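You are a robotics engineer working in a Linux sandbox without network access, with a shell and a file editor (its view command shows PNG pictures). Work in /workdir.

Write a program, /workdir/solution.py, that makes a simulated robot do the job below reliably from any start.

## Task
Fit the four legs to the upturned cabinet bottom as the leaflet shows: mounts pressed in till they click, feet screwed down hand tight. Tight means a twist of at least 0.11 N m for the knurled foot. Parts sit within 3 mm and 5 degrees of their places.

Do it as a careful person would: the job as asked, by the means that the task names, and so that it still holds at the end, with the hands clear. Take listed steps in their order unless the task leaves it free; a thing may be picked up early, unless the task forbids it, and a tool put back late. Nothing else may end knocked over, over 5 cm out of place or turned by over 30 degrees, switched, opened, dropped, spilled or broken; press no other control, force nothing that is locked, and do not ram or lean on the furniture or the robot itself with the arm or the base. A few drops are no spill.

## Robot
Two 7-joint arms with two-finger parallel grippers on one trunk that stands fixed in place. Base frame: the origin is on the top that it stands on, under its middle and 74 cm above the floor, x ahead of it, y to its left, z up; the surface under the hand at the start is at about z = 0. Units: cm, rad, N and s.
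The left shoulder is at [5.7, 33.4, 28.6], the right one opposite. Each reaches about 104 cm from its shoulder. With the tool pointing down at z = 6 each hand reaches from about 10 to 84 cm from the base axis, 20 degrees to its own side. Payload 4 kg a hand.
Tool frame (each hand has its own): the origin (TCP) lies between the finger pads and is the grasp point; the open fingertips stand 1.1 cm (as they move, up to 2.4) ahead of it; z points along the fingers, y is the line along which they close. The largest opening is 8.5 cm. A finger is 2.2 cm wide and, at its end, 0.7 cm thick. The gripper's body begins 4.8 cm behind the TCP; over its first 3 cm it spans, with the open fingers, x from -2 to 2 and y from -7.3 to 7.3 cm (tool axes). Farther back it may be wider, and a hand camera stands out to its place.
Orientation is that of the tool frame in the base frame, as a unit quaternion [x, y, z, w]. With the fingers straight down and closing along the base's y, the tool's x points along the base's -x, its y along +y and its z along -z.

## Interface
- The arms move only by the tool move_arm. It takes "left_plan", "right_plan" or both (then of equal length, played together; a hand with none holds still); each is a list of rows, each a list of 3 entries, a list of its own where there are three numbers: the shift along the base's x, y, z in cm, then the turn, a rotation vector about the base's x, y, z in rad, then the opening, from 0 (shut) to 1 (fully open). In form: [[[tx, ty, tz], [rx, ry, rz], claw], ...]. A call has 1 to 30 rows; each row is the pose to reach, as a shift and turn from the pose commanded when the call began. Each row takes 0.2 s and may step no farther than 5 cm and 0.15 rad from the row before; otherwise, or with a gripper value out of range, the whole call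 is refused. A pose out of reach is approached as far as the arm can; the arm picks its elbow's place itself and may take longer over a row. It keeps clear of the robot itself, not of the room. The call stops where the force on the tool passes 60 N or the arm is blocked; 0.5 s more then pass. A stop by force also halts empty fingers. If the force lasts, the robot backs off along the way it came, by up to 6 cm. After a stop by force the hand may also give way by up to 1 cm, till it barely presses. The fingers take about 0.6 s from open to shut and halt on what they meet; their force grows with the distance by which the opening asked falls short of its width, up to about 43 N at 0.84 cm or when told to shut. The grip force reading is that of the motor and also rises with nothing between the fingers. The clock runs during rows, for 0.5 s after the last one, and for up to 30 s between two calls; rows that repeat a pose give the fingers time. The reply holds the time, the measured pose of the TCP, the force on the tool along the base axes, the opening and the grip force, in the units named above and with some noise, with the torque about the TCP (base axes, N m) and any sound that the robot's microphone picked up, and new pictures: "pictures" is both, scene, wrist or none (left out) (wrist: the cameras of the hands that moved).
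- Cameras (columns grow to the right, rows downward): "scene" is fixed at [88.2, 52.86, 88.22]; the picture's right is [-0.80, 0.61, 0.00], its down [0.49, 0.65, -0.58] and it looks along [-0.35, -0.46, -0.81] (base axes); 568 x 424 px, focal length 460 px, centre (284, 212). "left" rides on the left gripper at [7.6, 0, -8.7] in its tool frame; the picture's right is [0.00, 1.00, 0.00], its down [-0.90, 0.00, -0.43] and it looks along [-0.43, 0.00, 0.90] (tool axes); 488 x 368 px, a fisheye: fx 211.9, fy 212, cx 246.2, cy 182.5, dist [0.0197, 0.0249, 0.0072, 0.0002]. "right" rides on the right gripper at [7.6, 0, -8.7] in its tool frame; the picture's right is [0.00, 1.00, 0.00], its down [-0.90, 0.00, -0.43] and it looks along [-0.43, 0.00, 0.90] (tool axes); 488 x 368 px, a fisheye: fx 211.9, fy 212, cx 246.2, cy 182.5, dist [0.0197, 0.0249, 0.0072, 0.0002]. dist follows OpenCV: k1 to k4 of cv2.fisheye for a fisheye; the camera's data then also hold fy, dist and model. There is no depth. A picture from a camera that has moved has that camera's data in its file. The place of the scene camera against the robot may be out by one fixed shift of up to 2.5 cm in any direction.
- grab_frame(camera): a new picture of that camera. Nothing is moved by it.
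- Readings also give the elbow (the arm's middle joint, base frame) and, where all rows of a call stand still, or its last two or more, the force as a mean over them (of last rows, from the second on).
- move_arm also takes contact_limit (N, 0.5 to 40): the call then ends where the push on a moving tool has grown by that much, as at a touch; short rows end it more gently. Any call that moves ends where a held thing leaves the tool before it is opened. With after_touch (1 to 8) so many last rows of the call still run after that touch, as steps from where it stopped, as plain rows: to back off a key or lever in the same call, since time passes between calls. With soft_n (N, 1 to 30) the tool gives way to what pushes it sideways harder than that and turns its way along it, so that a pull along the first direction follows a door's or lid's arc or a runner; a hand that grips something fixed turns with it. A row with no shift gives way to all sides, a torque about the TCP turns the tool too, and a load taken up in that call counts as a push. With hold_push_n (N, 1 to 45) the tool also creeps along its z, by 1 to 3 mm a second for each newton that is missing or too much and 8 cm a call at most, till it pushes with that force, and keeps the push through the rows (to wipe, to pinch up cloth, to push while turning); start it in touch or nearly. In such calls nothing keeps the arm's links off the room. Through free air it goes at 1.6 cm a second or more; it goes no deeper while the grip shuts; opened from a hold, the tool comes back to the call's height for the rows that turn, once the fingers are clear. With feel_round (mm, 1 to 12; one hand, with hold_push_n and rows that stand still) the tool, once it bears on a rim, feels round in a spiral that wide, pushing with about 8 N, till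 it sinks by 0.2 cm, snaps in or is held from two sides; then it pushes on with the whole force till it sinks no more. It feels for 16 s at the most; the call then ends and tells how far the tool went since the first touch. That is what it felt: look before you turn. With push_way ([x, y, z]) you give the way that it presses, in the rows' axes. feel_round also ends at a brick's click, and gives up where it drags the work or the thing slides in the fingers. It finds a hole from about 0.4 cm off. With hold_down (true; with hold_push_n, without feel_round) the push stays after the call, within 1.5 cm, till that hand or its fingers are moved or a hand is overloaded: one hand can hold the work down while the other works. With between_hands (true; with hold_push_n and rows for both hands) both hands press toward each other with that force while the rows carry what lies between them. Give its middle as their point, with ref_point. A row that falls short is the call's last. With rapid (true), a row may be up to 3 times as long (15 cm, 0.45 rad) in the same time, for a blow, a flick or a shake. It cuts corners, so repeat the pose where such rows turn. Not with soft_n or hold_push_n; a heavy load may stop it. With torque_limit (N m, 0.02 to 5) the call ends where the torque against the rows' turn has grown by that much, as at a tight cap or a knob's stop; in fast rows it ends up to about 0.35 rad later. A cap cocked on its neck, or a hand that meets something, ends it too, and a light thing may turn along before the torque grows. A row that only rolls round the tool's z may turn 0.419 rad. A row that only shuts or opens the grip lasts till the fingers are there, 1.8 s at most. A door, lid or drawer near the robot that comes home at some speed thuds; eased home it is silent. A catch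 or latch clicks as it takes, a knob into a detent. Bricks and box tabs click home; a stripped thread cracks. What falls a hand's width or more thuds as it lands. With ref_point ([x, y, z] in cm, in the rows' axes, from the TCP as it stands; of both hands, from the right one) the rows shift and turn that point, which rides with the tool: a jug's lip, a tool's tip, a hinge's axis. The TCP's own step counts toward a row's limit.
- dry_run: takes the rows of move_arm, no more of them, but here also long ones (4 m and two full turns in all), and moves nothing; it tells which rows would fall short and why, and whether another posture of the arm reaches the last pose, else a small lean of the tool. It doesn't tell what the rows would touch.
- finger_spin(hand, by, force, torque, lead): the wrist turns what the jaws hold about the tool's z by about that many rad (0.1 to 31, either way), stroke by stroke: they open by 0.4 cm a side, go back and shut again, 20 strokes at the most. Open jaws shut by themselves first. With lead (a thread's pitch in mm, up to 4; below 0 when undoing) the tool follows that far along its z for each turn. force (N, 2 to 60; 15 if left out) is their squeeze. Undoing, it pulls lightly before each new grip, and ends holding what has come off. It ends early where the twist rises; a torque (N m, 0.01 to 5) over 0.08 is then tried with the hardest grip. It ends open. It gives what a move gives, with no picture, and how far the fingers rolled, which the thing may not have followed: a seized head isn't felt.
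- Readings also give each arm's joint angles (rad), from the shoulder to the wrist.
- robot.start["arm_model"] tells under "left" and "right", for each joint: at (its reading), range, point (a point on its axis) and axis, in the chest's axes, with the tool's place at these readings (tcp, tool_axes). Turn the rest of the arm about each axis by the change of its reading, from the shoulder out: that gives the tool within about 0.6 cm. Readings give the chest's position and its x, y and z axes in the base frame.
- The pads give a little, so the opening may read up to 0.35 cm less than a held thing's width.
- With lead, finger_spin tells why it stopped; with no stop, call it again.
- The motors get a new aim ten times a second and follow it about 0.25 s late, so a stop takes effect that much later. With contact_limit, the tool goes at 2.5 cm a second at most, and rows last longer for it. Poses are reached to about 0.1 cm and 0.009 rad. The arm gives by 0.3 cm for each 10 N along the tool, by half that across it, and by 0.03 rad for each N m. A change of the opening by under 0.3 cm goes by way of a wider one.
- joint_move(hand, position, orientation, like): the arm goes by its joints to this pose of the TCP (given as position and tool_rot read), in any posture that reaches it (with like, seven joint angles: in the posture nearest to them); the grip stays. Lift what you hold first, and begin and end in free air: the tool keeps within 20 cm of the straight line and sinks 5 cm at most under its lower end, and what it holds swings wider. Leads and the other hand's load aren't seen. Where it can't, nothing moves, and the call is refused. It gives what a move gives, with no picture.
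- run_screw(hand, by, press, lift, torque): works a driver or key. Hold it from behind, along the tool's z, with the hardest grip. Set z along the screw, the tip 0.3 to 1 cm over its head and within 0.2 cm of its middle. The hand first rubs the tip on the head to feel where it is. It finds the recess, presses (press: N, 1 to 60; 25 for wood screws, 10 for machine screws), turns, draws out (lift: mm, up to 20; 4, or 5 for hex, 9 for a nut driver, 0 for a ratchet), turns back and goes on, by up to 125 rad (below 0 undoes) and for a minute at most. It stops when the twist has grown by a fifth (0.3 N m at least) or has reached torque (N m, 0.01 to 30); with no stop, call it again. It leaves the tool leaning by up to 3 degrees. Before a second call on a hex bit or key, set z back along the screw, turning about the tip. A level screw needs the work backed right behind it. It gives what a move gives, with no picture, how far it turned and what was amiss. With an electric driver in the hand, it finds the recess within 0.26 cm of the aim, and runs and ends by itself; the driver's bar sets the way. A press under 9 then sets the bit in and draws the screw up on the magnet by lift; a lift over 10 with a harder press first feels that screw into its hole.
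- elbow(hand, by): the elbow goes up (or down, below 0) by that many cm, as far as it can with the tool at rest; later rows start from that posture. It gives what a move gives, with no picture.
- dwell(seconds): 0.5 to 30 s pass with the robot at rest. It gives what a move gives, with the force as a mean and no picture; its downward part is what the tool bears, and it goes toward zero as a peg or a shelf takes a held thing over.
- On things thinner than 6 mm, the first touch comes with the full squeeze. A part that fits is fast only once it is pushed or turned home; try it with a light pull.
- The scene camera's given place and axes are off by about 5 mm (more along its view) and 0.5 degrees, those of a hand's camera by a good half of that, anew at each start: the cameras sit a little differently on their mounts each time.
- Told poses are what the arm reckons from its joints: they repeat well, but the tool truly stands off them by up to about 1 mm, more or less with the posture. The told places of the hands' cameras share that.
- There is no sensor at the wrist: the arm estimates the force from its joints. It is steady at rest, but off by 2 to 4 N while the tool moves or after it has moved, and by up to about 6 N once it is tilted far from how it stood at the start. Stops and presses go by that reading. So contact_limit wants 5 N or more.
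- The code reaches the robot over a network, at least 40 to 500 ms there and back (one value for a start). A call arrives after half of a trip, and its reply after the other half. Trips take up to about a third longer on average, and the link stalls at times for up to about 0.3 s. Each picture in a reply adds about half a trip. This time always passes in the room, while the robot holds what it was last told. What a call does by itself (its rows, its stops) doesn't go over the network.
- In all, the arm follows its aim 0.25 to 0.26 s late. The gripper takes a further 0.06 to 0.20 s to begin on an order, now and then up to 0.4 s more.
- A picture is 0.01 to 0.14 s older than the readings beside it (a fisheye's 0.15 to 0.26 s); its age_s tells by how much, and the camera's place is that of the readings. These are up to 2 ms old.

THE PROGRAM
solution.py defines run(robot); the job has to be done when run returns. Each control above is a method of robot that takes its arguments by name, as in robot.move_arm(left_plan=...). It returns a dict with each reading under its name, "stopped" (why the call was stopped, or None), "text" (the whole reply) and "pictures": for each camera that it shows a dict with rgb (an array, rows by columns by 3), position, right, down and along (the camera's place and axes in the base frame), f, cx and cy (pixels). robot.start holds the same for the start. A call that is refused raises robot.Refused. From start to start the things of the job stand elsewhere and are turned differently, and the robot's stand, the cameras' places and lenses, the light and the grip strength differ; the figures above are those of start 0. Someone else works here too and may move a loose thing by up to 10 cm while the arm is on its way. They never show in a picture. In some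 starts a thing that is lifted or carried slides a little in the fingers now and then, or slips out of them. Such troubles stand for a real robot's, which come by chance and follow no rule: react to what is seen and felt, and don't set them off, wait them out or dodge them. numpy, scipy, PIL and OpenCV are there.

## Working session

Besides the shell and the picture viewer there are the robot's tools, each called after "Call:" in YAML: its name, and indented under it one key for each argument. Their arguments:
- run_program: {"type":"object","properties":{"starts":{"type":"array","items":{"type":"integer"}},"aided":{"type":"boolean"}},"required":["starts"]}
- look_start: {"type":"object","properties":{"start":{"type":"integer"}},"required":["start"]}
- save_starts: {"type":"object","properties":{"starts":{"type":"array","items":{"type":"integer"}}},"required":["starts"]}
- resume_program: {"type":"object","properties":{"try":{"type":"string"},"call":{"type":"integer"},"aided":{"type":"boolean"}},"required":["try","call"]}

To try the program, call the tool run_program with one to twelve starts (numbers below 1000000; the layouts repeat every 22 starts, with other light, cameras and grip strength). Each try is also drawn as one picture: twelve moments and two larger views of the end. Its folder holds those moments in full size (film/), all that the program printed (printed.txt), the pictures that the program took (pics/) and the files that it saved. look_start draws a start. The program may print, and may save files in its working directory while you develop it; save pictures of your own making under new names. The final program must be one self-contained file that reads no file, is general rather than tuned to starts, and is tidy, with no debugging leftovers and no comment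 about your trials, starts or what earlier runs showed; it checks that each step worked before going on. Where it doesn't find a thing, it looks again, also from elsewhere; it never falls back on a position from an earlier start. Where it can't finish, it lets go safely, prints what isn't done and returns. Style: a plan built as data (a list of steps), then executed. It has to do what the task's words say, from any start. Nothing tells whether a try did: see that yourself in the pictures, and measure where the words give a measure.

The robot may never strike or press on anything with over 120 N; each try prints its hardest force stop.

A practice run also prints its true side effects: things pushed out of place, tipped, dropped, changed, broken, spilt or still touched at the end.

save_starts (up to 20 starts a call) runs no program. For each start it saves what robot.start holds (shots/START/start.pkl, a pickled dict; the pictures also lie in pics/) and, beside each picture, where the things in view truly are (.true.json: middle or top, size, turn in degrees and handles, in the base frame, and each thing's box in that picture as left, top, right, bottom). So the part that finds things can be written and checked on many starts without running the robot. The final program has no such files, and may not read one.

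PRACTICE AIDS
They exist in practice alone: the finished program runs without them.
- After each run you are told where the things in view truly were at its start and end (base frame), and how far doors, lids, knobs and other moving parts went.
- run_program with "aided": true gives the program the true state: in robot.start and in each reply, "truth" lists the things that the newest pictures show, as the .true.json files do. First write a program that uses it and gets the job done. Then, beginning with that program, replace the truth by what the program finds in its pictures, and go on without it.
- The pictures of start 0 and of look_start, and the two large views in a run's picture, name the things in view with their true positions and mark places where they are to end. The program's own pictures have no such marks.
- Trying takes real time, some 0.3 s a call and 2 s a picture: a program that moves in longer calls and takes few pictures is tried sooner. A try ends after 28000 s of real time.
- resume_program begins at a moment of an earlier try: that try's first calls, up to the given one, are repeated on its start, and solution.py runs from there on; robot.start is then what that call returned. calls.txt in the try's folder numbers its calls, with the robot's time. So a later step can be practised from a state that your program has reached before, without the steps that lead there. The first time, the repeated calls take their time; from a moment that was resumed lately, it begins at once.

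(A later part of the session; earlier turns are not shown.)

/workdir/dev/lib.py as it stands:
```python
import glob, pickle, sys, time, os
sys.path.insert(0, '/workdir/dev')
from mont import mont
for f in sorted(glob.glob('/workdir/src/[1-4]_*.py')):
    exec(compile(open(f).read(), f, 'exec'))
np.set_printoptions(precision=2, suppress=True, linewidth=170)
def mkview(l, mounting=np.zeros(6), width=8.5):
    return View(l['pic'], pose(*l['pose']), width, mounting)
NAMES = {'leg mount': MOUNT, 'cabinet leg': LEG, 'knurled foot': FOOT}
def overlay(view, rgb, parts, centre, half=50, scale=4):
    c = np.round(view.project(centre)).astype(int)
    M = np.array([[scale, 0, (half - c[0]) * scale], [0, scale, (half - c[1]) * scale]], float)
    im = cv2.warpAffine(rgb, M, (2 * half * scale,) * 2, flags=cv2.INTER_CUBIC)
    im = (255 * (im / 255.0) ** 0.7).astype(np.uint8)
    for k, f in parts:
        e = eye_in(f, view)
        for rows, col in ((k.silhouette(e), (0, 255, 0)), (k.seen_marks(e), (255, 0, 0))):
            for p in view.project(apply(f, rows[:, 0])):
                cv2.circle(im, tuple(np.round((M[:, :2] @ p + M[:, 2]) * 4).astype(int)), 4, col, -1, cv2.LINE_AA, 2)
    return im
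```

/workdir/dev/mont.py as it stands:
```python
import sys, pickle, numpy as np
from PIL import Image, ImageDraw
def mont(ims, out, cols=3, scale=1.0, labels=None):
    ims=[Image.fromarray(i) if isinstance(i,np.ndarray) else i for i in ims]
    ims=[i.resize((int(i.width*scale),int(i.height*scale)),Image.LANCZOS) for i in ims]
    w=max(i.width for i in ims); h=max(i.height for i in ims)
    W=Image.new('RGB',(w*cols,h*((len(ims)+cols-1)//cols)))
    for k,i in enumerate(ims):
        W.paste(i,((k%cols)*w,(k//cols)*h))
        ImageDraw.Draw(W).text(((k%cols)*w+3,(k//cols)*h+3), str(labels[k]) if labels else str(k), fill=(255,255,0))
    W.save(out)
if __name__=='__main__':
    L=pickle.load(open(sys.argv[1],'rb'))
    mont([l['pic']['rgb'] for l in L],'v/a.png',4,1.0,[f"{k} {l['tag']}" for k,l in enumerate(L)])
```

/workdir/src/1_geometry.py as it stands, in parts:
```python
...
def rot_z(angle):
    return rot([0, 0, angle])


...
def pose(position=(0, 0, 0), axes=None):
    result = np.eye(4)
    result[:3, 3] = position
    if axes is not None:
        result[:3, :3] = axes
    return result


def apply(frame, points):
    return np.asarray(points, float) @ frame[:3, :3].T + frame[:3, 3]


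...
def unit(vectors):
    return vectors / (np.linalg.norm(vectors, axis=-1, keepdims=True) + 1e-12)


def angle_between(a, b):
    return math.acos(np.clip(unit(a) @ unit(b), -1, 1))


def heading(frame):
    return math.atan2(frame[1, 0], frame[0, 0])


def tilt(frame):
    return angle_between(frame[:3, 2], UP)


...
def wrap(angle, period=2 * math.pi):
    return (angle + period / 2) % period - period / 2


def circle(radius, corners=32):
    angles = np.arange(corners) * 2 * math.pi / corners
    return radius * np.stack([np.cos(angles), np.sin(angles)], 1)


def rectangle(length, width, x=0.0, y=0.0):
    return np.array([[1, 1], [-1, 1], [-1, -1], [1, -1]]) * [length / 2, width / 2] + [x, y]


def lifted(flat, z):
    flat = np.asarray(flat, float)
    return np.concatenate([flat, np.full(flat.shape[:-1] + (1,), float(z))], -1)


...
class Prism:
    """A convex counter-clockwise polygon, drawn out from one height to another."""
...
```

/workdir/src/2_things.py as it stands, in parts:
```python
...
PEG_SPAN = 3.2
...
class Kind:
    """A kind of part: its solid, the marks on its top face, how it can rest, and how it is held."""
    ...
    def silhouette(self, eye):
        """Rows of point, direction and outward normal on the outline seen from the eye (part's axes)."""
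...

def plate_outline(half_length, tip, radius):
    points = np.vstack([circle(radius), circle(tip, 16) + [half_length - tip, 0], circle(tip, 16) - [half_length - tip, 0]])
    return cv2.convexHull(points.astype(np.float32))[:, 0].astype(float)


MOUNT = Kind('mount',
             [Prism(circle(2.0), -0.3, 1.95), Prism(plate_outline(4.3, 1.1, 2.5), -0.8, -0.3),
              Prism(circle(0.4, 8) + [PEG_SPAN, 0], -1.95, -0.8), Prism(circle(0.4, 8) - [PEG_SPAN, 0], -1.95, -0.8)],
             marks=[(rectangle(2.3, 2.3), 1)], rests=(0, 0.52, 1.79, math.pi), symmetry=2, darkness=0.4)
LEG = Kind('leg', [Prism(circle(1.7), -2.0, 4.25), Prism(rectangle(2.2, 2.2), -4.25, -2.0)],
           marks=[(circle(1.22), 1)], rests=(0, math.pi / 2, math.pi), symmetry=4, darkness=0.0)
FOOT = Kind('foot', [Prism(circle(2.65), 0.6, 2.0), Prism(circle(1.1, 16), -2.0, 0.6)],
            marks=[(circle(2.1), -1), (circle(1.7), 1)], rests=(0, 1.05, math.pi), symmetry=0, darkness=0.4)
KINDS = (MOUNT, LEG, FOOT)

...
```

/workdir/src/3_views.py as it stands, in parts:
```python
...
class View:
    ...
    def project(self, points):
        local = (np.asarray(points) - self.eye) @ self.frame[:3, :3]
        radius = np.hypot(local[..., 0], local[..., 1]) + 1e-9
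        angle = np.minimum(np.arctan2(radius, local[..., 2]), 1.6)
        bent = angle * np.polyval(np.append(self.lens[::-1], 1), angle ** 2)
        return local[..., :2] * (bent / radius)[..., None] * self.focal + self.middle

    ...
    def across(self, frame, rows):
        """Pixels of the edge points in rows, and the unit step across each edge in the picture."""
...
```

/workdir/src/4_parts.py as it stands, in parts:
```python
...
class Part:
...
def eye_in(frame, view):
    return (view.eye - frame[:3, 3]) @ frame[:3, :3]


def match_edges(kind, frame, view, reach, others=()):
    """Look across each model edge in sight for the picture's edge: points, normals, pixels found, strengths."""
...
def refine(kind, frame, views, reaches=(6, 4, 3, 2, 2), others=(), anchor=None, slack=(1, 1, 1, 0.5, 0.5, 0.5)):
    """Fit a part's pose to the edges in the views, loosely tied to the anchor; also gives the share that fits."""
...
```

View /workdir/v/a.png

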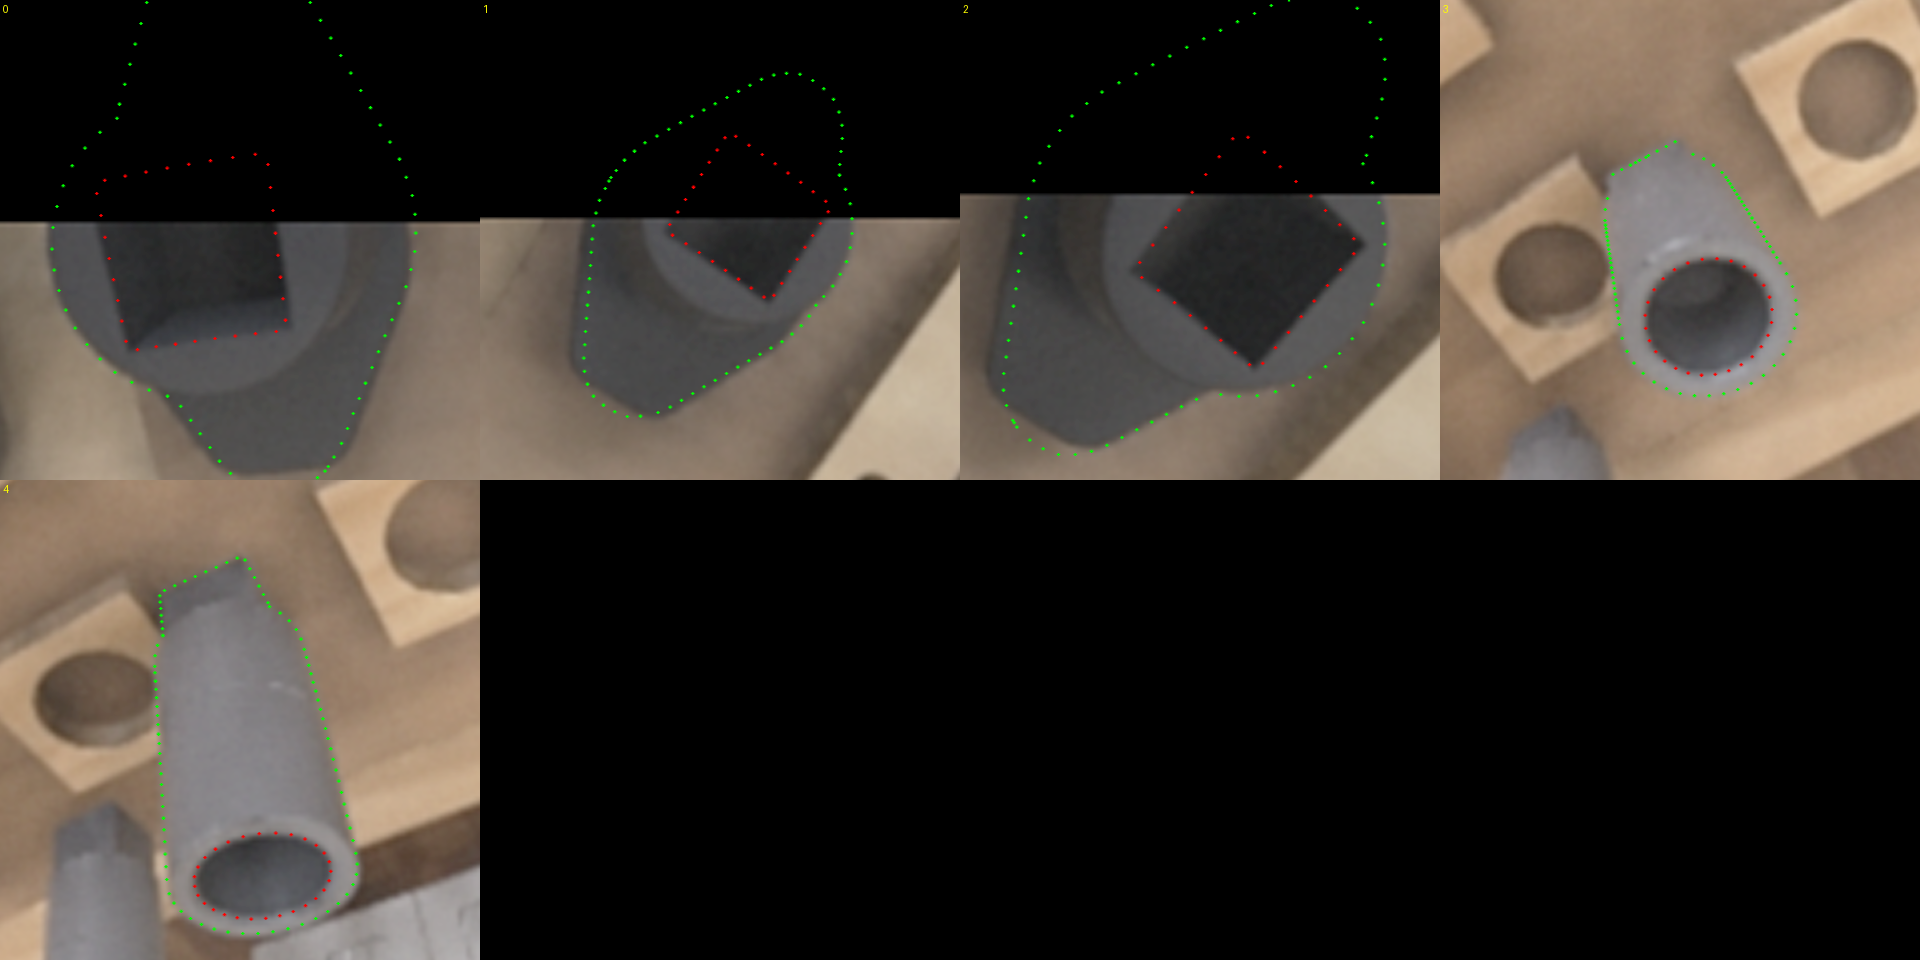

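```bash
cd /workdir && cat >> dev/lib.py <<'EOF'
CAL = pickle.load(open('/workdir/dev/cal.pkl','rb'))
def load(run):
    L = pickle.load(open(run + '/log.pkl', 'rb'))
    truth = {}
    for l in L:
        for t in l.get('truth') or []:
            if t['name'] in NAMES or t['name'] == 'leg leaflet': truth[t['name'], tuple(t['centre'])] = t
    L = [l for l in L if 'pic' in l and l['hand'] in ('left', 'right')]
    V = []
    for l in L:
        v = mkview(l, CAL[run, l['hand']][1]); v.tag, v.hand, v.rgb, v.target = l['tag'], l['hand'], l['pic']['rgb'], l.get('target'); V.append(v)
    return V, list(truth.values())
RUNS = sorted(glob.glob('runs/01[12]_*'))
EOF
cat > dev/t_plate.py <<'EOF'
from lib import *
g=np.arange(-5,5,0.0125); G=np.stack(np.meshgrid(g,g[150:650]),-1)
acc=[]
for run in RUNS[6:]:
    V,T=load(run)
    for t in T:
        if t['name']=='leg mount' and t['tilt']==0:
            p=np.array(t['centre']); near=[v for v in V if np.linalg.norm(v.eye-p)<38 and v.at(v.light,p[None])[1][0]]
            if len(near)<2: continue
            f,q=refine(MOUNT,pose(p,rot_z(math.radians(t['yaw']))),near,slack=(1,1,.03,.003,.003,.5))
            for v in near:
                if unit(v.eye-p)[2]>0.95:
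                    im,seen=v.at(v.light,apply(f,lifted(G,-0.4)))
                    if seen.mean()>0.99: acc.append((np.linalg.norm(v.eye-p),im/np.percentile(im,80)))
acc.sort(key=lambda a:a[0]); print([round(a[0]) for a in acc])
m=np.median([x for _,a in acc for x in (a,a[::-1],a[:,::-1],a[::-1,::-1])],0)
ims=[]
for a in [m]+[a for _,a in acc[:3]]:
    im=np.repeat((np.clip(a,0,1)**0.6*255).astype(np.uint8)[...,None],3,2).copy()
    for k in range(0,800,40): im[::6,k]=(255,0,0) if k%80==0 else (0,0,255)
    for k in range(10,500,40): im[k,::6]=(255,0,0) if (k-10)%80==0 else (0,0,255)
    ims.append(im)
mont(ims,'v/a.png',2)
for x in np.arange(0,4.3,.25):
    col=m[:,int(round((x+5)/.0125))]; y=g[150:650]; d=np.gradient(ndimage.gaussian_filter1d(col,3)); print(x,round(y[260+np.argmax(d[260:480])],2),end='; ')
d=np.gradient(m[250]); print(g[700+np.argmax(d[700:780])])
EOF
python dev/t_plate.py
```

```text
[17, 18, 29, 29, 30, 30, 30, 30, 30, 30, 30, 30, 30, 30, 30, 31, 31, 31, 32, 33, 33]
0.0 2.53; 0.25 2.56; 0.5 2.6; 0.75 2.5; 1.0 2.49; 1.25 2.41; 1.5 2.34; 1.75 2.31; 2.0 2.1; 2.25 2.03; 2.5 1.91; 2.75 1.81; 3.0 1.69; 3.25 1.59; 3.5 1.43; 3.75 1.3; 4.0 1.14; 4.25 0.99; 4.262500000000131
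```

View /workdir/v/a.png

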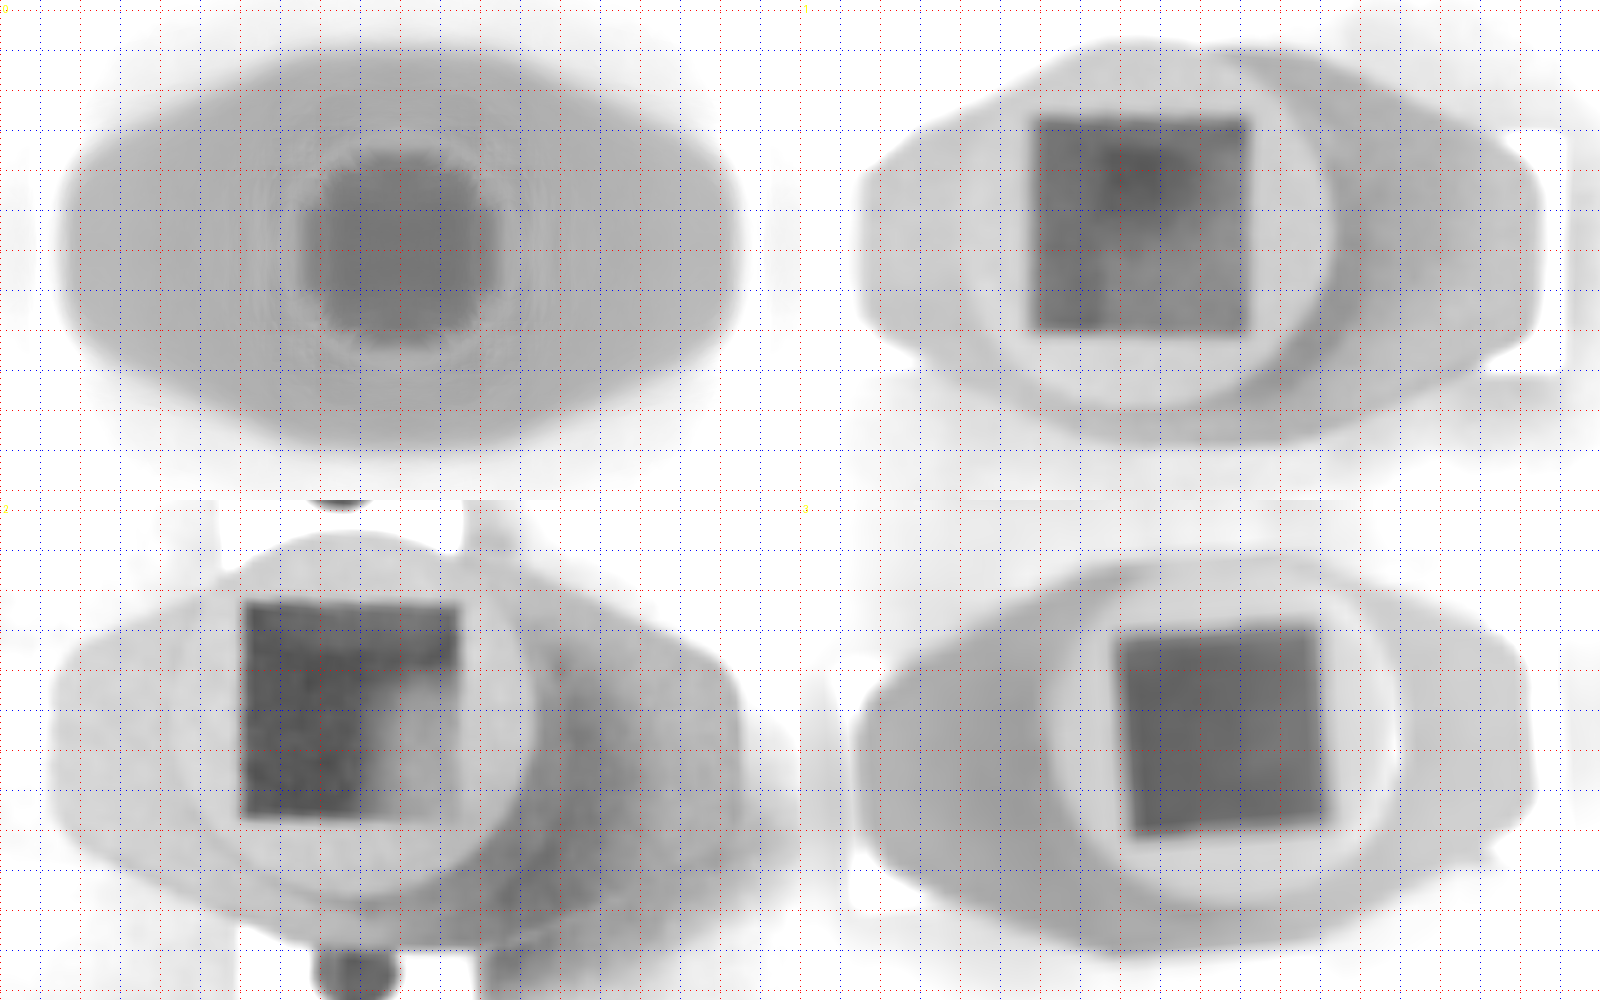

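```bash
cd /workdir && python - <<'EOF'
s=open('src/2_things.py').read()
a=s.index('def plate_outline'); b=s.index('MOUNT = Kind')
s=s[:a]+'''def mirrored(quarter):
    """The polygon whose first quadrant has these corners."""
    half = np.vstack([quarter, np.array(quarter)[::-1] * [-1, 1]])
    return np.vstack([half, -half])


'''+s[b:]
s=s.replace('plate_outline(4.3, 1.1, 2.5)','mirrored([(4.3, 0.7), (3.9, 1.22), (1.1, 2.5)])')
open('src/2_things.py','w').write(s)
EOF
cat >> src/4_parts.py <<'EOF'
def grey_spots(views, panel):
    """Places on the bench, the bulkiest first, where all cameras that look there see something grey."""
    cell = 0.7
    axes = (np.arange(-36, 28, cell) + panel[0, 3], np.arange(-50, 50, cell) + panel[1, 3], np.arange(1.2, 12, cell))
    voxels = np.stack(np.meshgrid(*axes, indexing='ij'), -1).astype(np.float32)
    grey, seen = np.zeros(voxels.shape[:3]), np.zeros(voxels.shape[:3])
    for view in views:
        value, in_sight = view.at(view.grey, voxels)
        in_sight &= np.linalg.norm(voxels - view.eye, axis=-1) < 48
        grey += value * in_sight
        seen += in_sight
    solid = (seen >= 2) & (grey > 0.78 * seen)
    bulk = ndimage.gaussian_filter(solid.sum(2) * cell, 1.5)
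    peaks = np.argwhere((bulk == ndimage.maximum_filter(bulk, 5)) & (bulk > 0.8))
    spots = []
    for i, j in sorted(peaks.tolist(), key=lambda peak: -bulk[tuple(peak)]):
        near = solid & (np.linalg.norm(voxels[:, :, :1, :2] - voxels[i, j, 0, :2], axis=-1) < 3)
        spot = voxels[near].mean(0).astype(float)
        if all(np.linalg.norm((spot - other)[:2]) > 2 for other in spots):
            spots.append(spot)
    return spots


def best_views(views, point, count):
    """The nearest views that show the point, from sides as different as can be."""
    probes = point + np.vstack([np.eye(3), -np.eye(3)]) * 2
    worth = {view: view.at(view.free, probes)[1].mean() ** 2 / np.linalg.norm(view.eye - point) for view in views}
    chosen = []
    while len(chosen) < count and max(worth.values(), default=0) > 0.006:
        chosen.append(max(worth, key=worth.get))
        worth = {view: value * min(1, 0.4 + 2 * angle_between(view.eye - point, chosen[-1].eye - point))
                 for view, value in worth.items() if view is not chosen[-1]}
    return chosen


def resting_axes(kind):
    for lean in kind.rests:
        level = abs(math.sin(lean)) < 0.1
        span = 2 * math.pi / (kind.symmetry or 24) if level else 2 * math.pi
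        for yaw in np.arange(0, span - 0.01, math.pi / 12):
            yield rot_z(yaw) @ rot([lean, 0, 0])


def rough_poses(kind, spot, views, count):
    """The resting poses near the spot whose outlines best part grey from wood."""
    steps = np.arange(-2.0, 2.1, 0.5)
    softened = [cv2.GaussianBlur(view.grey, (0, 0), 1.5) for view in views]
    ranked = []
    for axes in resting_axes(kind):
        height = -(kind.corners @ axes[2]).min()
        places = np.array([[spot[0] + x, spot[1] + y, height + z] for x in steps for y in steps for z in (0, 0.9, 1.8, 2.7)])
        frame = pose(places.mean(0), axes)
        total, weight = np.zeros(len(places)), np.full(len(places), 15.0)
        for view, grey in zip(views, softened):
            pixels, normals = view.across(frame, kind.silhouette(eye_in(frame, view))[::2])
            pixels = pixels + (view.project(places) - view.project(frame[:3, 3]))[:, None]
            inner, outer = (tuple(np.clip(np.round(pixels + side * normals).astype(int), 0, np.array(grey.shape[::-1]) - 1).T[::-1])
                            for side in (-2, 2))
            usable = view.free[inner] * view.free[outer]
            total += ((grey[inner] - 0.7 * grey[outer]) * usable).sum(0)
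            weight += usable.sum(0)
        ranked.append(((total / weight).max(), pose(places[np.argmax(total / weight)], axes)))
    return sorted(ranked, key=lambda entry: -entry[0])[:count]


def polish(part, views, others=()):
    """Refine a part's pose; a leg shows its turn at the tenon alone, so it is tried at several."""
    turns = np.radians([0, 22, 45, 67]) if part.kind is LEG else [0]
    fits = [refine(part.kind, part.frame @ pose(axes=rot_z(turn)), views, (4, 3, 2, 2, 2), others) for turn in turns]
    return Part(part.kind, *max(fits, key=lambda fit: fit[1]))


def identify(spot, views, kinds, others=()):
    """The part that best explains what the views show at the spot, or None."""
    views = best_views(views, spot, 4)
    if len(views) < 2:
        return None
    parts = [Part(kind, *refine(kind, frame, views, others=others))
             for kind in kinds for score, frame in rough_poses(kind, spot, views[:3], 4) if score > 0.3]
    if not parts:
        return None
    return polish(max(parts, key=lambda part: part.quality), views, others)


EOF
cat > dev/t_survey.py <<'EOF'
from lib import *
from multiprocessing import Pool
def one(run):
    V,T=load(run); T=[t for t in T if t['name'] in NAMES]
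    S=[v for v in V if v.tag!='close']
    t0=time.time(); spots=grey_spots(S,CAL[run,'right'][0]); t1=time.time()
    out=[f'{run} spots {len(spots)} {t1-t0:.1f}s']; got=set(); res=[]
    for s in spots:
        p=identify(s,S,KINDS)
        if p is None: continue
        k=int(np.argmin([np.linalg.norm(p.frame[:3,3]-t['centre']) for t in T])); t=T[k]; d=p.frame[:3,3]-t['centre']
        if np.linalg.norm(d)<3:
            ey=np.degrees(wrap(heading(p.frame)-math.radians(t['yaw']),2*math.pi/(p.kind.symmetry or 1e3))); et=np.degrees(tilt(p.frame))-t['tilt']
            ok=NAMES[t['name']] is p.kind and np.linalg.norm(d)<0.4 and abs(et)<5 and (abs(ey)<6 or t['tilt']>45)
            got.add(k); res.append((p.kind.name,p.frame,p.quality,ok,t))
            if not ok or p.quality<0.6: out.append(f"  {'ok ' if ok else 'BAD'} {t['name']} {t['centre']} tilt {t['tilt']} -> {p.kind.name} {d} ey {ey:.1f} et {et:.1f} q {p.quality:.2f}")
        elif p.quality>0.3: out.append(f'  false {p.kind.name} {p.frame[:3,3]} q {p.quality:.2f}')
    for k,t in enumerate(T):
        if k not in got: out.append(f"  MISSED {t['name']} {t['centre']} {t['tilt']}")
    out[0]+=f' {time.time()-t1:.1f}s'
    return run,'\n'.join(out),res
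if __name__=='__main__':
    R={}
    with Pool(2) as P:
        for run,txt,res in P.imap(one,RUNS): print(txt); R[run]=res
    pickle.dump(R,open('dev/survey.pkl','wb'))
EOF
OMP_NUM_THREADS=1 OPENBLAS_NUM_THREADS=1 python dev/t_survey.py
```

```text
runs/011_start0 spots 21 0.6s 19.1s
  false leg [ 49.37 -44.92   6.42] q 0.32
  false leg [ 26.46 -45.57   1.12] q 0.31
  BAD cabinet leg [63.3, 30.8, 5.2] tilt 0 -> leg [-0.16  0.03 -0.15] ey 6.9 et 0.1 q 0.75
  BAD knurled foot [36.7, 41.5, 2.9] tilt 0 -> foot [-0.15  0.08  2.57] ey -0.1 et 177.0 q 0.71
  BAD knurled foot [40.5, -22.0, 3.1] tilt 0 -> foot [-0.08 -0.05  2.57] ey 0.1 et 176.8 q 0.63
  BAD knurled foot [33.9, -26.8, 2.0] tilt 0 -> foot [ 0.07 -0.07  2.48] ey -0.1 et 173.4 q 0.66
  false leg [26.36 53.68  1.42] q 0.47
  false foot [ 15.78 -46.71   1.81] q 0.31
  BAD cabinet leg [37.4, 31.0, 5.2] tilt 0 -> leg [-0.11  0.11 -0.16] ey 9.1 et 0.3 q 0.83
runs/011_start12 spots 22 0.6s 19.0s
  false leg [ 50.99 -54.91   6.2 ] q 0.31
  BAD knurled foot [60.3, -45.7, 2.9] tilt 0 -> foot [ 0.02 -0.08  0.12] ey -0.1 et 6.6 q 0.63
  BAD knurled foot [35.0, 22.1, 2.0] tilt 0 -> foot [-0.1   0.02  2.63] ey -0.1 et 174.8 q 0.76
  false leg [29.65 43.09  4.52] q 0.38
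  false mount [ 16.06 -55.77   1.71] q 0.32
runs/011_start18 spots 22 0.6s 18.8s
  false leg [ 24.94 -49.65   8.39] q 0.31
  false leg [21.62 48.53  1.68] q 0.49
  BAD knurled foot [29.0, -34.2, 2.0] tilt 0 -> foot [-0.08 -0.13  2.64] ey -0.0 et 174.8 q 0.71
  false mount [ 11.55 -49.07   3.27] q 0.34
  false leg [ 34.82 -50.89   0.91] q 0.32
runs/011_start2 spots 23 0.7s 20.2s
  false leg [ 29.91 -49.59   8.39] q 0.31
  false leg [ 52.27 -50.17   5.01] q 0.30
  BAD knurled foot [37.1, -36.6, 3.0] tilt 5 -> foot [-0.3  -0.08  2.62] ey 0.1 et 164.7 q 0.72
  BAD knurled foot [46.8, 28.0, 3.0] tilt 5 -> foot [-0.17 -0.18  2.52] ey -0.2 et 171.4 q 0.62
  BAD knurled foot [40.5, -27.0, 3.1] tilt 0 -> foot [-0.1  -0.08  2.72] ey 0.0 et 175.4 q 0.73
  false leg [26.45 48.57  1.33] q 0.46
  false mount [ 15.64 -49.66   3.01] q 0.35
runs/011_start3 spots 27 0.6s 22.5s
  false leg [ 26.66 -50.8    0.95] q 0.31
  BAD knurled foot [34.4, -40.9, 2.0] tilt 0 -> foot [-0.16 -0.15  2.65] ey -0.0 et 174.9 q 0.69
  BAD knurled foot [52.2, 39.8, 2.9] tilt 0 -> foot [-0.12  0.05  2.71] ey 0.2 et 175.1 q 0.72
  BAD leg mount [71.7, -27.0, 2.2] tilt 37 -> mount [-0.17 -0.33 -0.35] ey -11.9 et 71.8 q 0.40
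  false leg [26.18 48.62  1.69] q 0.46
  ok  knurled foot [33.5, -27.7, 1.9] tilt 60 -> foot [-0.16 -0.08 -0.28] ey -0.0 et 1.7 q 0.59
  false mount [ 14.61 -51.23   1.34] q 0.31
  false foot [53.64 46.63  2.41] q 0.48
runs/011_start6 spots 20 0.6s 16.2s
  false leg [ 26.8  -45.6    1.27] q 0.32
  BAD knurled foot [37.5, -37.8, 2.9] tilt 0 -> foot [0.05 0.04 2.7 ] ey 0.0 et 179.0 q 0.68
  BAD knurled foot [32.2, -26.1, 2.0] tilt 0 -> foot [ 0.01 -0.01  2.71] ey -0.1 et 177.9 q 0.88
  false foot [28.91 52.14  0.29] q 0.38
  false mount [ 15.33 -46.6    0.85] q 0.33
  false foot [52.75 51.55  4.31] q 0.39
runs/012_start23 spots 22 0.6s 18.4s
  false leg [ 29.91 -49.77   8.2 ] q 0.31
  BAD cabinet leg [72.8, 4.8, 4.3] tilt 0 -> leg [ 0.21  0.13 -0.45] ey 4.1 et 0.8 q 0.59
  BAD knurled foot [38.6, -43.6, 2.9] tilt 0 -> foot [0.13 0.3  2.7 ] ey 0.0 et 159.3 q 0.59
  BAD knurled foot [32.4, -31.8, 2.0] tilt 0 -> foot [-0.18 -0.17  2.65] ey 0.1 et 174.1 q 0.77
  BAD knurled foot [58.8, 21.4, 2.9] tilt 0 -> foot [ 0.09 -0.09  2.51] ey 0.0 et 174.1 q 0.57
  false leg [26.63 48.63  1.53] q 0.47
  false mount [ 14.52 -51.49   1.32] q 0.32
  MISSED cabinet leg [32.8, 24.8, 4.3] 0
runs/012_start26 spots 37 0.6s 32.1s
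  false leg [ 29.95 -44.61   8.42] q 0.31
  BAD cabinet leg [68.1, 36.3, 5.2] tilt 0 -> leg [-0.15 -0.05 -0.12] ey -6.7 et 0.3 q 0.64
  BAD cabinet leg [51.4, 32.4, 5.2] tilt 0 -> leg [-0.14 -0.07  0.94] ey -1.5 et 179.5 q 0.45
  BAD knurled foot [51.0, -34.3, 2.9] tilt 0 -> foot [-0.13  0.13  2.45] ey 0.0 et 172.8 q 0.68
  BAD knurled foot [33.1, -24.9, 2.0] tilt 0 -> foot [-0.13 -0.09  2.64] ey -0.2 et 175.2 q 0.74
  false leg [26.39 53.62  1.2 ] q 0.43
  BAD knurled foot [34.4, 30.2, 2.0] tilt 0 -> foot [-0.19 -0.01  2.51] ey 0.1 et 175.9 q 0.71
  false foot [65.99 51.66  1.23] q 0.51
  false mount [ 15.22 -46.42   1.36] q 0.31
runs/012_start27 spots 26 0.6s 21.3s
  ok  cabinet leg [72.1, 29.4, 4.3] tilt 0 -> leg [-0.14  0.12 -0.16] ey 0.7 et 0.8 q 0.52
  BAD cabinet leg [52.9, 30.7, 5.2] tilt 0 -> leg [-0.13  0.16  0.55] ey -19.6 et 178.0 q 0.59
  BAD knurled foot [30.9, -33.1, 2.0] tilt 0 -> foot [-0.01  0.06  2.43] ey -0.2 et 178.9 q 0.86
  BAD knurled foot [31.7, -46.1, 2.0] tilt 0 -> foot [-0.08  0.05  2.48] ey -0.1 et 176.8 q 0.74
  BAD cabinet leg [31.4, 24.9, 4.3] tilt 0 -> leg [-0.18  0.16  1.15] ey 12.8 et 179.2 q 0.55
  false foot [29.81 41.52  4.94] q 0.46
  false foot [66.   41.91  0.7 ] q 0.52
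runs/012_start29 spots 26 0.6s 20.6s
  false leg [ 26.72 -45.66   0.97] q 0.30
  false leg [26.72 53.63  1.48] q 0.46
  false leg [65.89 53.03  2.58] q 0.32
runs/012_start30 spots 32 0.6s 23.3s
  false leg [ 30.01 -44.59   7.86] q 0.30
  ok  cabinet leg [73.9, 36.0, 4.3] tilt 0 -> leg [-0.08 -0.09 -0.23] ey -1.6 et 0.3 q 0.46
  BAD cabinet leg [70.2, 21.4, 5.2] tilt 0 -> leg [ 0.01 -0.06 -0.2 ] ey -8.6 et 0.7 q 0.63
  BAD knurled foot [72.1, 7.3, 2.0] tilt 0 -> foot [-0.06  0.15  2.24] ey -0.1 et 168.2 q 0.49
  BAD knurled foot [32.9, -23.5, 2.0] tilt 0 -> foot [-0.04 -0.05  2.44] ey 0.0 et 174.2 q 0.76
  false foot [28.55 51.93  0.63] q 0.49
runs/012_start32 spots 24 0.5s 15.5s
  false leg [ 26.45 -45.78   0.92] q 0.31
  ok  cabinet leg [68.9, 34.0, 5.2] tilt 0 -> leg [ 0.01  0.2  -0.17] ey -5.2 et 0.2 q 0.53
  BAD cabinet leg [44.2, 45.5, 5.2] tilt 0 -> leg [-0.07  0.19 -0.26] ey -10.3 et 0.6 q 0.71
  false leg [26.54 53.78  1.34] q 0.46
runs/012_start33 spots 33 0.4s 20.3s
  BAD knurled foot [34.5, -37.0, 2.0] tilt 0 -> foot [-0.1  -0.07  2.69] ey -0.1 et 175.7 q 0.70
  BAD knurled foot [34.2, 30.5, 2.0] tilt 0 -> foot [-0.15 -0.02  2.54] ey 0.2 et 175.0 q 0.71
  BAD knurled foot [45.0, 44.7, 2.9] tilt 0 -> foot [-0.11 -0.09  2.55] ey 0.1 et 178.8 q 0.76
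  false leg [26.29 53.56  1.38] q 0.45
  false mount [ 14.74 -46.34   1.29] q 0.33
runs/012_start35 spots 27 0.5s 20.1s
  false leg [ 30.   -49.57   8.34] q 0.32
  BAD knurled foot [30.7, -37.2, 2.0] tilt 0 -> foot [-0.09 -0.09  2.64] ey 0.1 et 177.0 q 0.75
  false leg [26.86 48.44  1.43] q 0.46
  false foot [65.67 46.18  2.99] q 0.42
  false mount [ 14.45 -51.5    1.17] q 0.38
  false leg [17.41  3.87  3.54] q 0.33
runs/012_start36 spots 21 0.6s 17.9s
  BAD knurled foot [26.1, -27.7, 2.0] tilt 0 -> foot [-0.05 -0.11  2.53] ey -0.1 et 176.3 q 0.85
  ok  cabinet leg [67.6, 35.4, 4.3] tilt 0 -> leg [-0.24 -0.22 -0.01] ey 0.5 et 0.6 q 0.59
  false leg [21.7 48.4  1.6] q 0.44
  false leg [61.11 48.05  2.26] q 0.31
  false mount [ 10.58 -51.4    1.21] q 0.32
runs/012_start41 spots 23 0.6s 19.6s
  false leg [ 29.98 -44.67   8.27] q 0.32
  false leg [26.58 53.67  1.48] q 0.41
runs/012_start43 spots 29 0.6s 24.9s
  false leg [ 25.01 -49.62   8.22] q 0.32
  BAD knurled foot [26.2, -34.2, 2.0] tilt 0 -> foot [-0.08 -0.08  2.56] ey -0.0 et 175.8 q 0.80
  BAD knurled foot [31.9, 32.7, 2.9] tilt 0 -> foot [-0.18  0.09  2.55] ey -0.1 et 176.3 q 0.76
  BAD knurled foot [32.5, 24.0, 2.9] tilt 0 -> foot [-0.15  0.11  2.56] ey 0.1 et 176.1 q 0.72
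  false leg [21.32 48.64  1.53] q 0.44
runs/012_start47 spots 23 0.6s 19.6s
  false leg [ 26.65 -50.69   1.05] q 0.32
  BAD knurled foot [34.4, -40.9, 2.0] tilt 0 -> foot [ 0.01 -0.07  2.58] ey -0.1 et 176.2 q 0.67
  BAD knurled foot [43.3, 39.4, 2.9] tilt 0 -> foot [-0.01  0.08  2.53] ey 0.0 et 176.9 q 0.67
  false leg [26.11 48.74  1.52] q 0.43
  ok  leg mount [62.7, -40.1, 2.8] tilt 29 -> mount [-0.1  -0.   -0.05] ey -0.1 et 0.3 q 0.59
  false mount [ 15.9  -51.03   1.34] q 0.34
```

```bash
cd /workdir && cat > dev/t_dims.py <<'EOF'
from lib import *
import lib
from multiprocessing import Pool
SV=pickle.load(open('dev/survey.pkl','rb'))
def build(name,p):
    if name=='mount':
        r,zb,zp,x1,y1,x2,y2,x3,y3,s,pr,zt=p
        return Kind('mount',[Prism(circle(r),zp,zt),Prism(mirrored([(x1,y1),(x2,y2),(x3,y3)]),zb,zp),Prism(circle(pr,8)+[3.2,0],-1.95,zb),Prism(circle(pr,8)-[3.2,0],-1.95,zb)],[(rectangle(s,s),1)],(),2,0.4)
    if name=='leg':
        r,zt,t,b,z0=p
        return Kind('leg',[Prism(circle(r),zt,4.25),Prism(rectangle(t,t),z0,zt)],[(circle(b),1)],(),4,0.0)
    r,zd,rs,r1,r2,z0,ze=p
    return Kind('foot',[Prism(circle(r),zd,ze),Prism(circle(rs,16),z0,zd),Prism(circle(r1),ze,2.0)],[(circle(r1),-1),(circle(r2),1)],(),0,0.4)
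P0=dict(mount=[2,-.8,-.3,4.3,.7,3.9,1.22,1.1,2.5,2.3,.4,1.95],leg=[1.7,-2,2.2,1.22,-4.25],foot=[2.65,.6,1.1,2.1,1.7,-2,1.9])
def fit(name):
    items=[]
    for run in RUNS:
        V,T=load(run)
        for kn,f,q,ok,t in SV[run]:
            if NAMES[t['name']].name!=name: continue
            if t['tilt']<6: f=pose(t['centre'],rot_z(math.radians(t['yaw'])))
            elif not ok: continue
            B=best_views(V,f[:3,3],4)
            if len(B)>=3 and np.linalg.norm(B[0].eye-f[:3,3])<23 and f[0,3]<80: items.append([f,B])
        for v in V:
            if not any(v in B for _,B in items): v.light=v.warmth=v.grey=v.free=v.rgb=None
    p=np.array(P0[name],float)
    def ev(p,keep=False):
        k=build(name,p); qs=[]
        for it in items:
            f,q=refine(k,it[0],it[1],(4,3,2,2) if keep else (2,2)); qs.append(q)
            if keep: it[0]=f
        return np.mean(qs)
    for h in (0.1,0.06,0.04):
        q0=ev(p,True)
        for i in range(len(p)):
            e=np.eye(len(p))[i]*h; q0=ev(p); a,b=ev(p-e),ev(p+e); c=2*q0-a-b
            p=p+e*(np.clip((b-a)/2/c,-1.5,1.5) if c>0 else np.sign(b-a))
        print(name,len(items),p,'%.3f'%ev(p,True),flush=True)
if __name__=='__main__':
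    with Pool(2) as P: P.map(fit,['mount','leg','foot'],1)
EOF
OMP_NUM_THREADS=1 OPENBLAS_NUM_THREADS=1 python dev/t_dims.py
```

```text
leg 30 [ 1.69 -1.93  2.19  1.22 -4.21] 0.760
leg 30 [ 1.68 -1.93  2.2   1.22 -4.18] 0.763
leg 30 [ 1.68 -1.93  2.21  1.22 -4.18] 0.763
mount 39 [ 1.98 -0.74 -0.29  4.27  0.75  3.98  1.22  1.1   2.49  2.35  0.39  1.94] 0.813
foot 18 [ 2.69  0.75  1.    2.11  1.6  -1.85  1.91] 0.809
foot 18 [ 2.7   0.77  1.09  2.11  1.59 -1.78  1.88] 0.820
mount 39 [ 2.   -0.72 -0.3   4.26  0.74  3.99  1.22  1.12  2.48  2.35  0.39  1.94] 0.817
foot 18 [ 2.71  0.79  1.1   2.11  1.59 -1.77  1.86] 0.823
mount 39 [ 2.   -0.72 -0.3   4.26  0.73  3.98  1.23  1.13  2.48  2.35  0.39  1.94] 0.818
```

```bash
cd /workdir && python - <<'EOF'
s=open('src/2_things.py').read()
a=s.index('MOUNT = Kind'); b=s.index('KINDS =')
s=s[:a]+'''MOUNT = Kind('mount',
             [Prism(circle(2.0), -0.3, 1.95), Prism(mirrored([(4.27, 0.74), (3.98, 1.22), (1.12, 2.48)]), -0.74, -0.3),
              Prism(circle(0.4, 8) + [PEG_SPAN, 0], -1.95, -0.74), Prism(circle(0.4, 8) - [PEG_SPAN, 0], -1.95, -0.74)],
             marks=[(rectangle(2.35, 2.35), 1)], rests=(0, 0.52, 1.79, math.pi), symmetry=2, darkness=0.4)
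LEG = Kind('leg', [Prism(circle(1.69), -1.95, 4.25), Prism(rectangle(2.2, 2.2), -4.22, -1.95)],
           marks=[(circle(1.22), 1)], rests=(0, math.pi / 2, math.pi), symmetry=4, darkness=0.0)
FOOT = Kind('foot', [Prism(circle(2.7), 0.78, 1.87), Prism(circle(2.1), 1.87, 2.0), Prism(circle(1.1, 16), -1.9, 0.78)],
            marks=[(circle(2.11), -1), (circle(1.59), 1)], rests=(0, 1.05, math.pi), symmetry=0, darkness=0.4)
'''+s[b:]
open('src/2_things.py','w').write(s)
EOF
cat >> dev/lib.py <<'EOF'
def overlay2(view, rgb, k, f, half=45, scale=4, others=()):
    c = np.round(view.project(f[:3,3])).astype(int)
    M = np.array([[scale, 0, (half - c[0]) * scale], [0, scale, (half - c[1]) * scale]], float)
    im = cv2.warpAffine(rgb, M, (2 * half * scale,) * 2, flags=cv2.INTER_CUBIC)
    im = (255 * (im / 255.0) ** 0.7).astype(np.uint8)
    pts, n, found, s = match_edges(k, f, view, 2, others)[:4]
    for p, g, w in zip(view.project(apply(f, pts)), found, s):
        P = lambda p: tuple(np.round((M[:, :2] @ p + M[:, 2]) * 4).astype(int))
        cv2.line(im, P(p), P(p + (g - p) * 3), (255, 255, 0), 1, cv2.LINE_AA, 2)
        cv2.circle(im, P(p), 5, (int(255 * (1 - w)), int(255 * w), 0), -1, cv2.LINE_AA, 2)
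    return im
EOF
cat > dev/t_ov.py <<'EOF'
from lib import *
SV=pickle.load(open('dev/survey.pkl','rb'))
ims=[];lab=[]
for run,name,tl in [('runs/012_start47','cabinet leg',0),('runs/012_start30','cabinet leg',0),('runs/012_start47','knurled foot',60),('runs/012_start36','leg mount',100),('runs/011_start18','cabinet leg',90),('runs/012_start41','knurled foot',60)]:
    V,T=load(run)
    c=[(min(np.linalg.norm(v.eye-f[:3,3]) for v in V),kn,f,t) for kn,f,q,ok,t in SV[run] if t['name']==name and abs(t['tilt']-tl)<6]
    _,kn,f,t=min(c,key=lambda c:c[0]); B=best_views(V,f[:3,3],3); p=polish(Part(NAMES[name],f),B)
    print(t,p.frame[:3,3],np.degrees(heading(p.frame)),np.degrees(tilt(p.frame)),p.quality)
    for v in B: ims.append(overlay2(v,v.rgb,p.kind,p.frame,40,4))
mont(ims,'v/a.png',6)
EOF
python dev/t_ov.py
```

```text
{'name': 'cabinet leg', 'centre': [70.2, 20.7, 5.2], 'size': [3.4, 3.4, 8.5], 'yaw': 39.0, 'tilt': 0, 'foot_top_z': [0.9, 9.4]} [70.21 20.79  5.16] 40.783050882529885 0.297138736887357 0.689765272831684
{'name': 'cabinet leg', 'centre': [70.2, 21.4, 5.2], 'size': [3.4, 3.4, 8.5], 'yaw': 9.0, 'tilt': 0, 'foot_top_z': [0.9, 9.4]} [70.19 21.37  4.96] -169.16427962466332 0.21685298108035955 0.8058268054062728
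{'name': 'knurled foot', 'centre': [33.5, -27.7, 1.9], 'size': [5.4, 5.4, 4.0], 'yaw': -136.0, 'tilt': 60, 'foot_top_z': [-2.4, 6.2]} [ 33.46 -27.69   1.81] -102.41051647556141 59.413493676237806 0.7872821184442316
{'name': 'leg mount', 'centre': [68.9, -38.1, 2.4], 'size': [8.6, 5.0, 3.9], 'yaw': 92.0, 'tilt': 104, 'foot_top_z': [-0.6, 5.3]} [ 68.87 -38.08   2.41] 92.37087987519429 103.66689895350751 0.827887463077669
{'name': 'cabinet leg', 'centre': [23.2, 23.0, 1.6], 'size': [3.4, 3.4, 8.5], 'yaw': 92.0, 'tilt': 90, 'foot_top_z': [-0.4, 3.7]} [23.21 22.87  1.61] -88.07009561984587 89.75607237836621 0.7823576450321849
{'name': 'knurled foot', 'centre': [34.6, 29.9, 1.9], 'size': [5.4, 5.4, 4.0], 'yaw': 74.0, 'tilt': 60, 'foot_top_z': [-2.0, 5.7]} [34.65 30.01  1.94] -86.02319436243039 59.54197594941754 0.7556250612149842
```

View /workdir/v/a.png

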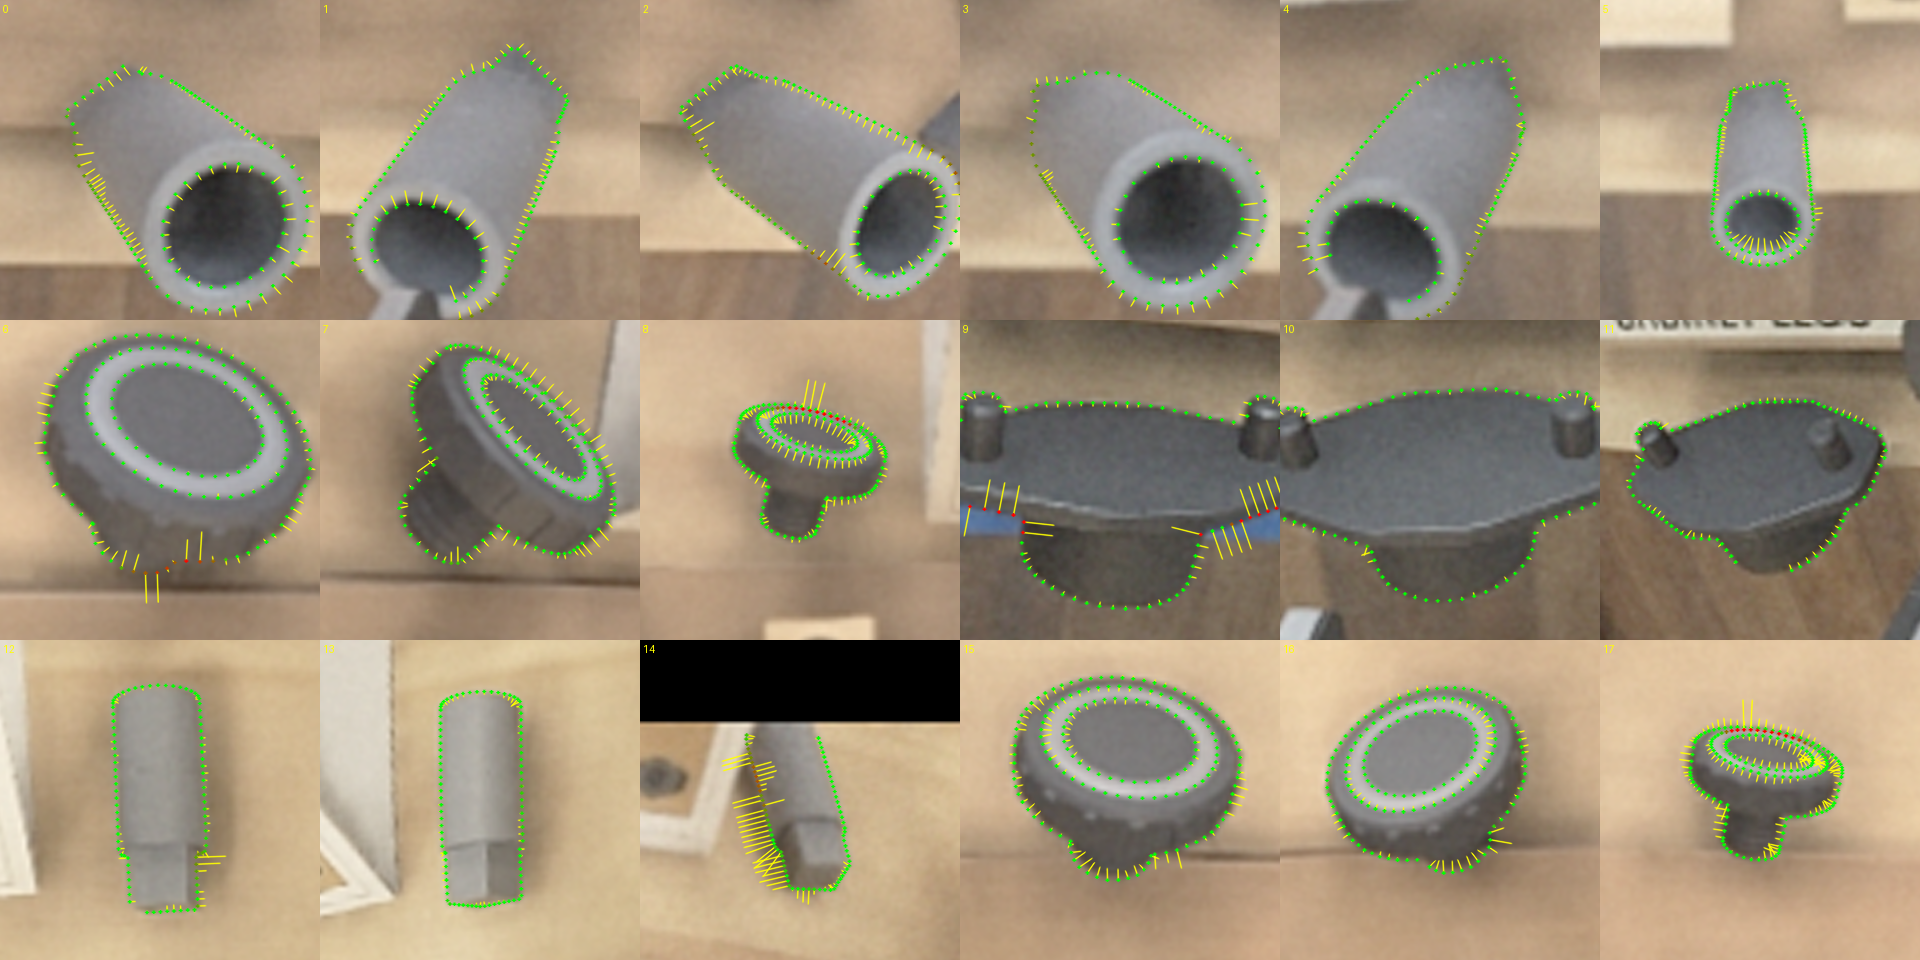

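```bash
cd /workdir && cat > dev/t_leaf.py <<'EOF'
from lib import *
ims=[]
for run in ['runs/012_start47','runs/012_start36']:
    V,T=load(run); t=[t for t in T if t['name']=='leg leaflet'][0]; print(t)
    F=pose([t['centre'][0],t['centre'][1],0],rot_z(math.radians(t['yaw']-90)))
    for k in (2,4,8,20,21,16):
        v=V[k]; im=v.rgb.copy()
        C=np.array([[9.65,-21,0],[9.65,21,0],[0,21,26.5],[0,-21,26.5],[9.65,-21,0],[-9.65,-21,0],[0,-21,26.5],[0,21,26.5],[-9.65,21,0],[9.65,21,0]])
        for a,b in zip(C,C[1:]):
            for p in v.project(apply(F,a+(b-a)*np.linspace(0,1,30)[:,None])): cv2.circle(im,tuple(np.round(p).astype(int)),1,(0,255,0),-1)
        ims.append(im)
mont(ims,'v/a.png',4)
EOF
python dev/t_leaf.py
```

```text
{'name': 'leg leaflet', 'centre': [25.2, -2.0, 13.3], 'size': [42.0, 19.3, 26.5], 'yaw': 90.0, 'tilt': 0, 'foot_top_z': [0.0, 26.5]}
{'name': 'leg leaflet', 'centre': [20.2, -2.0, 13.3], 'size': [42.0, 19.3, 26.5], 'yaw': 90.0, 'tilt': 0, 'foot_top_z': [0.0, 26.5]}
```

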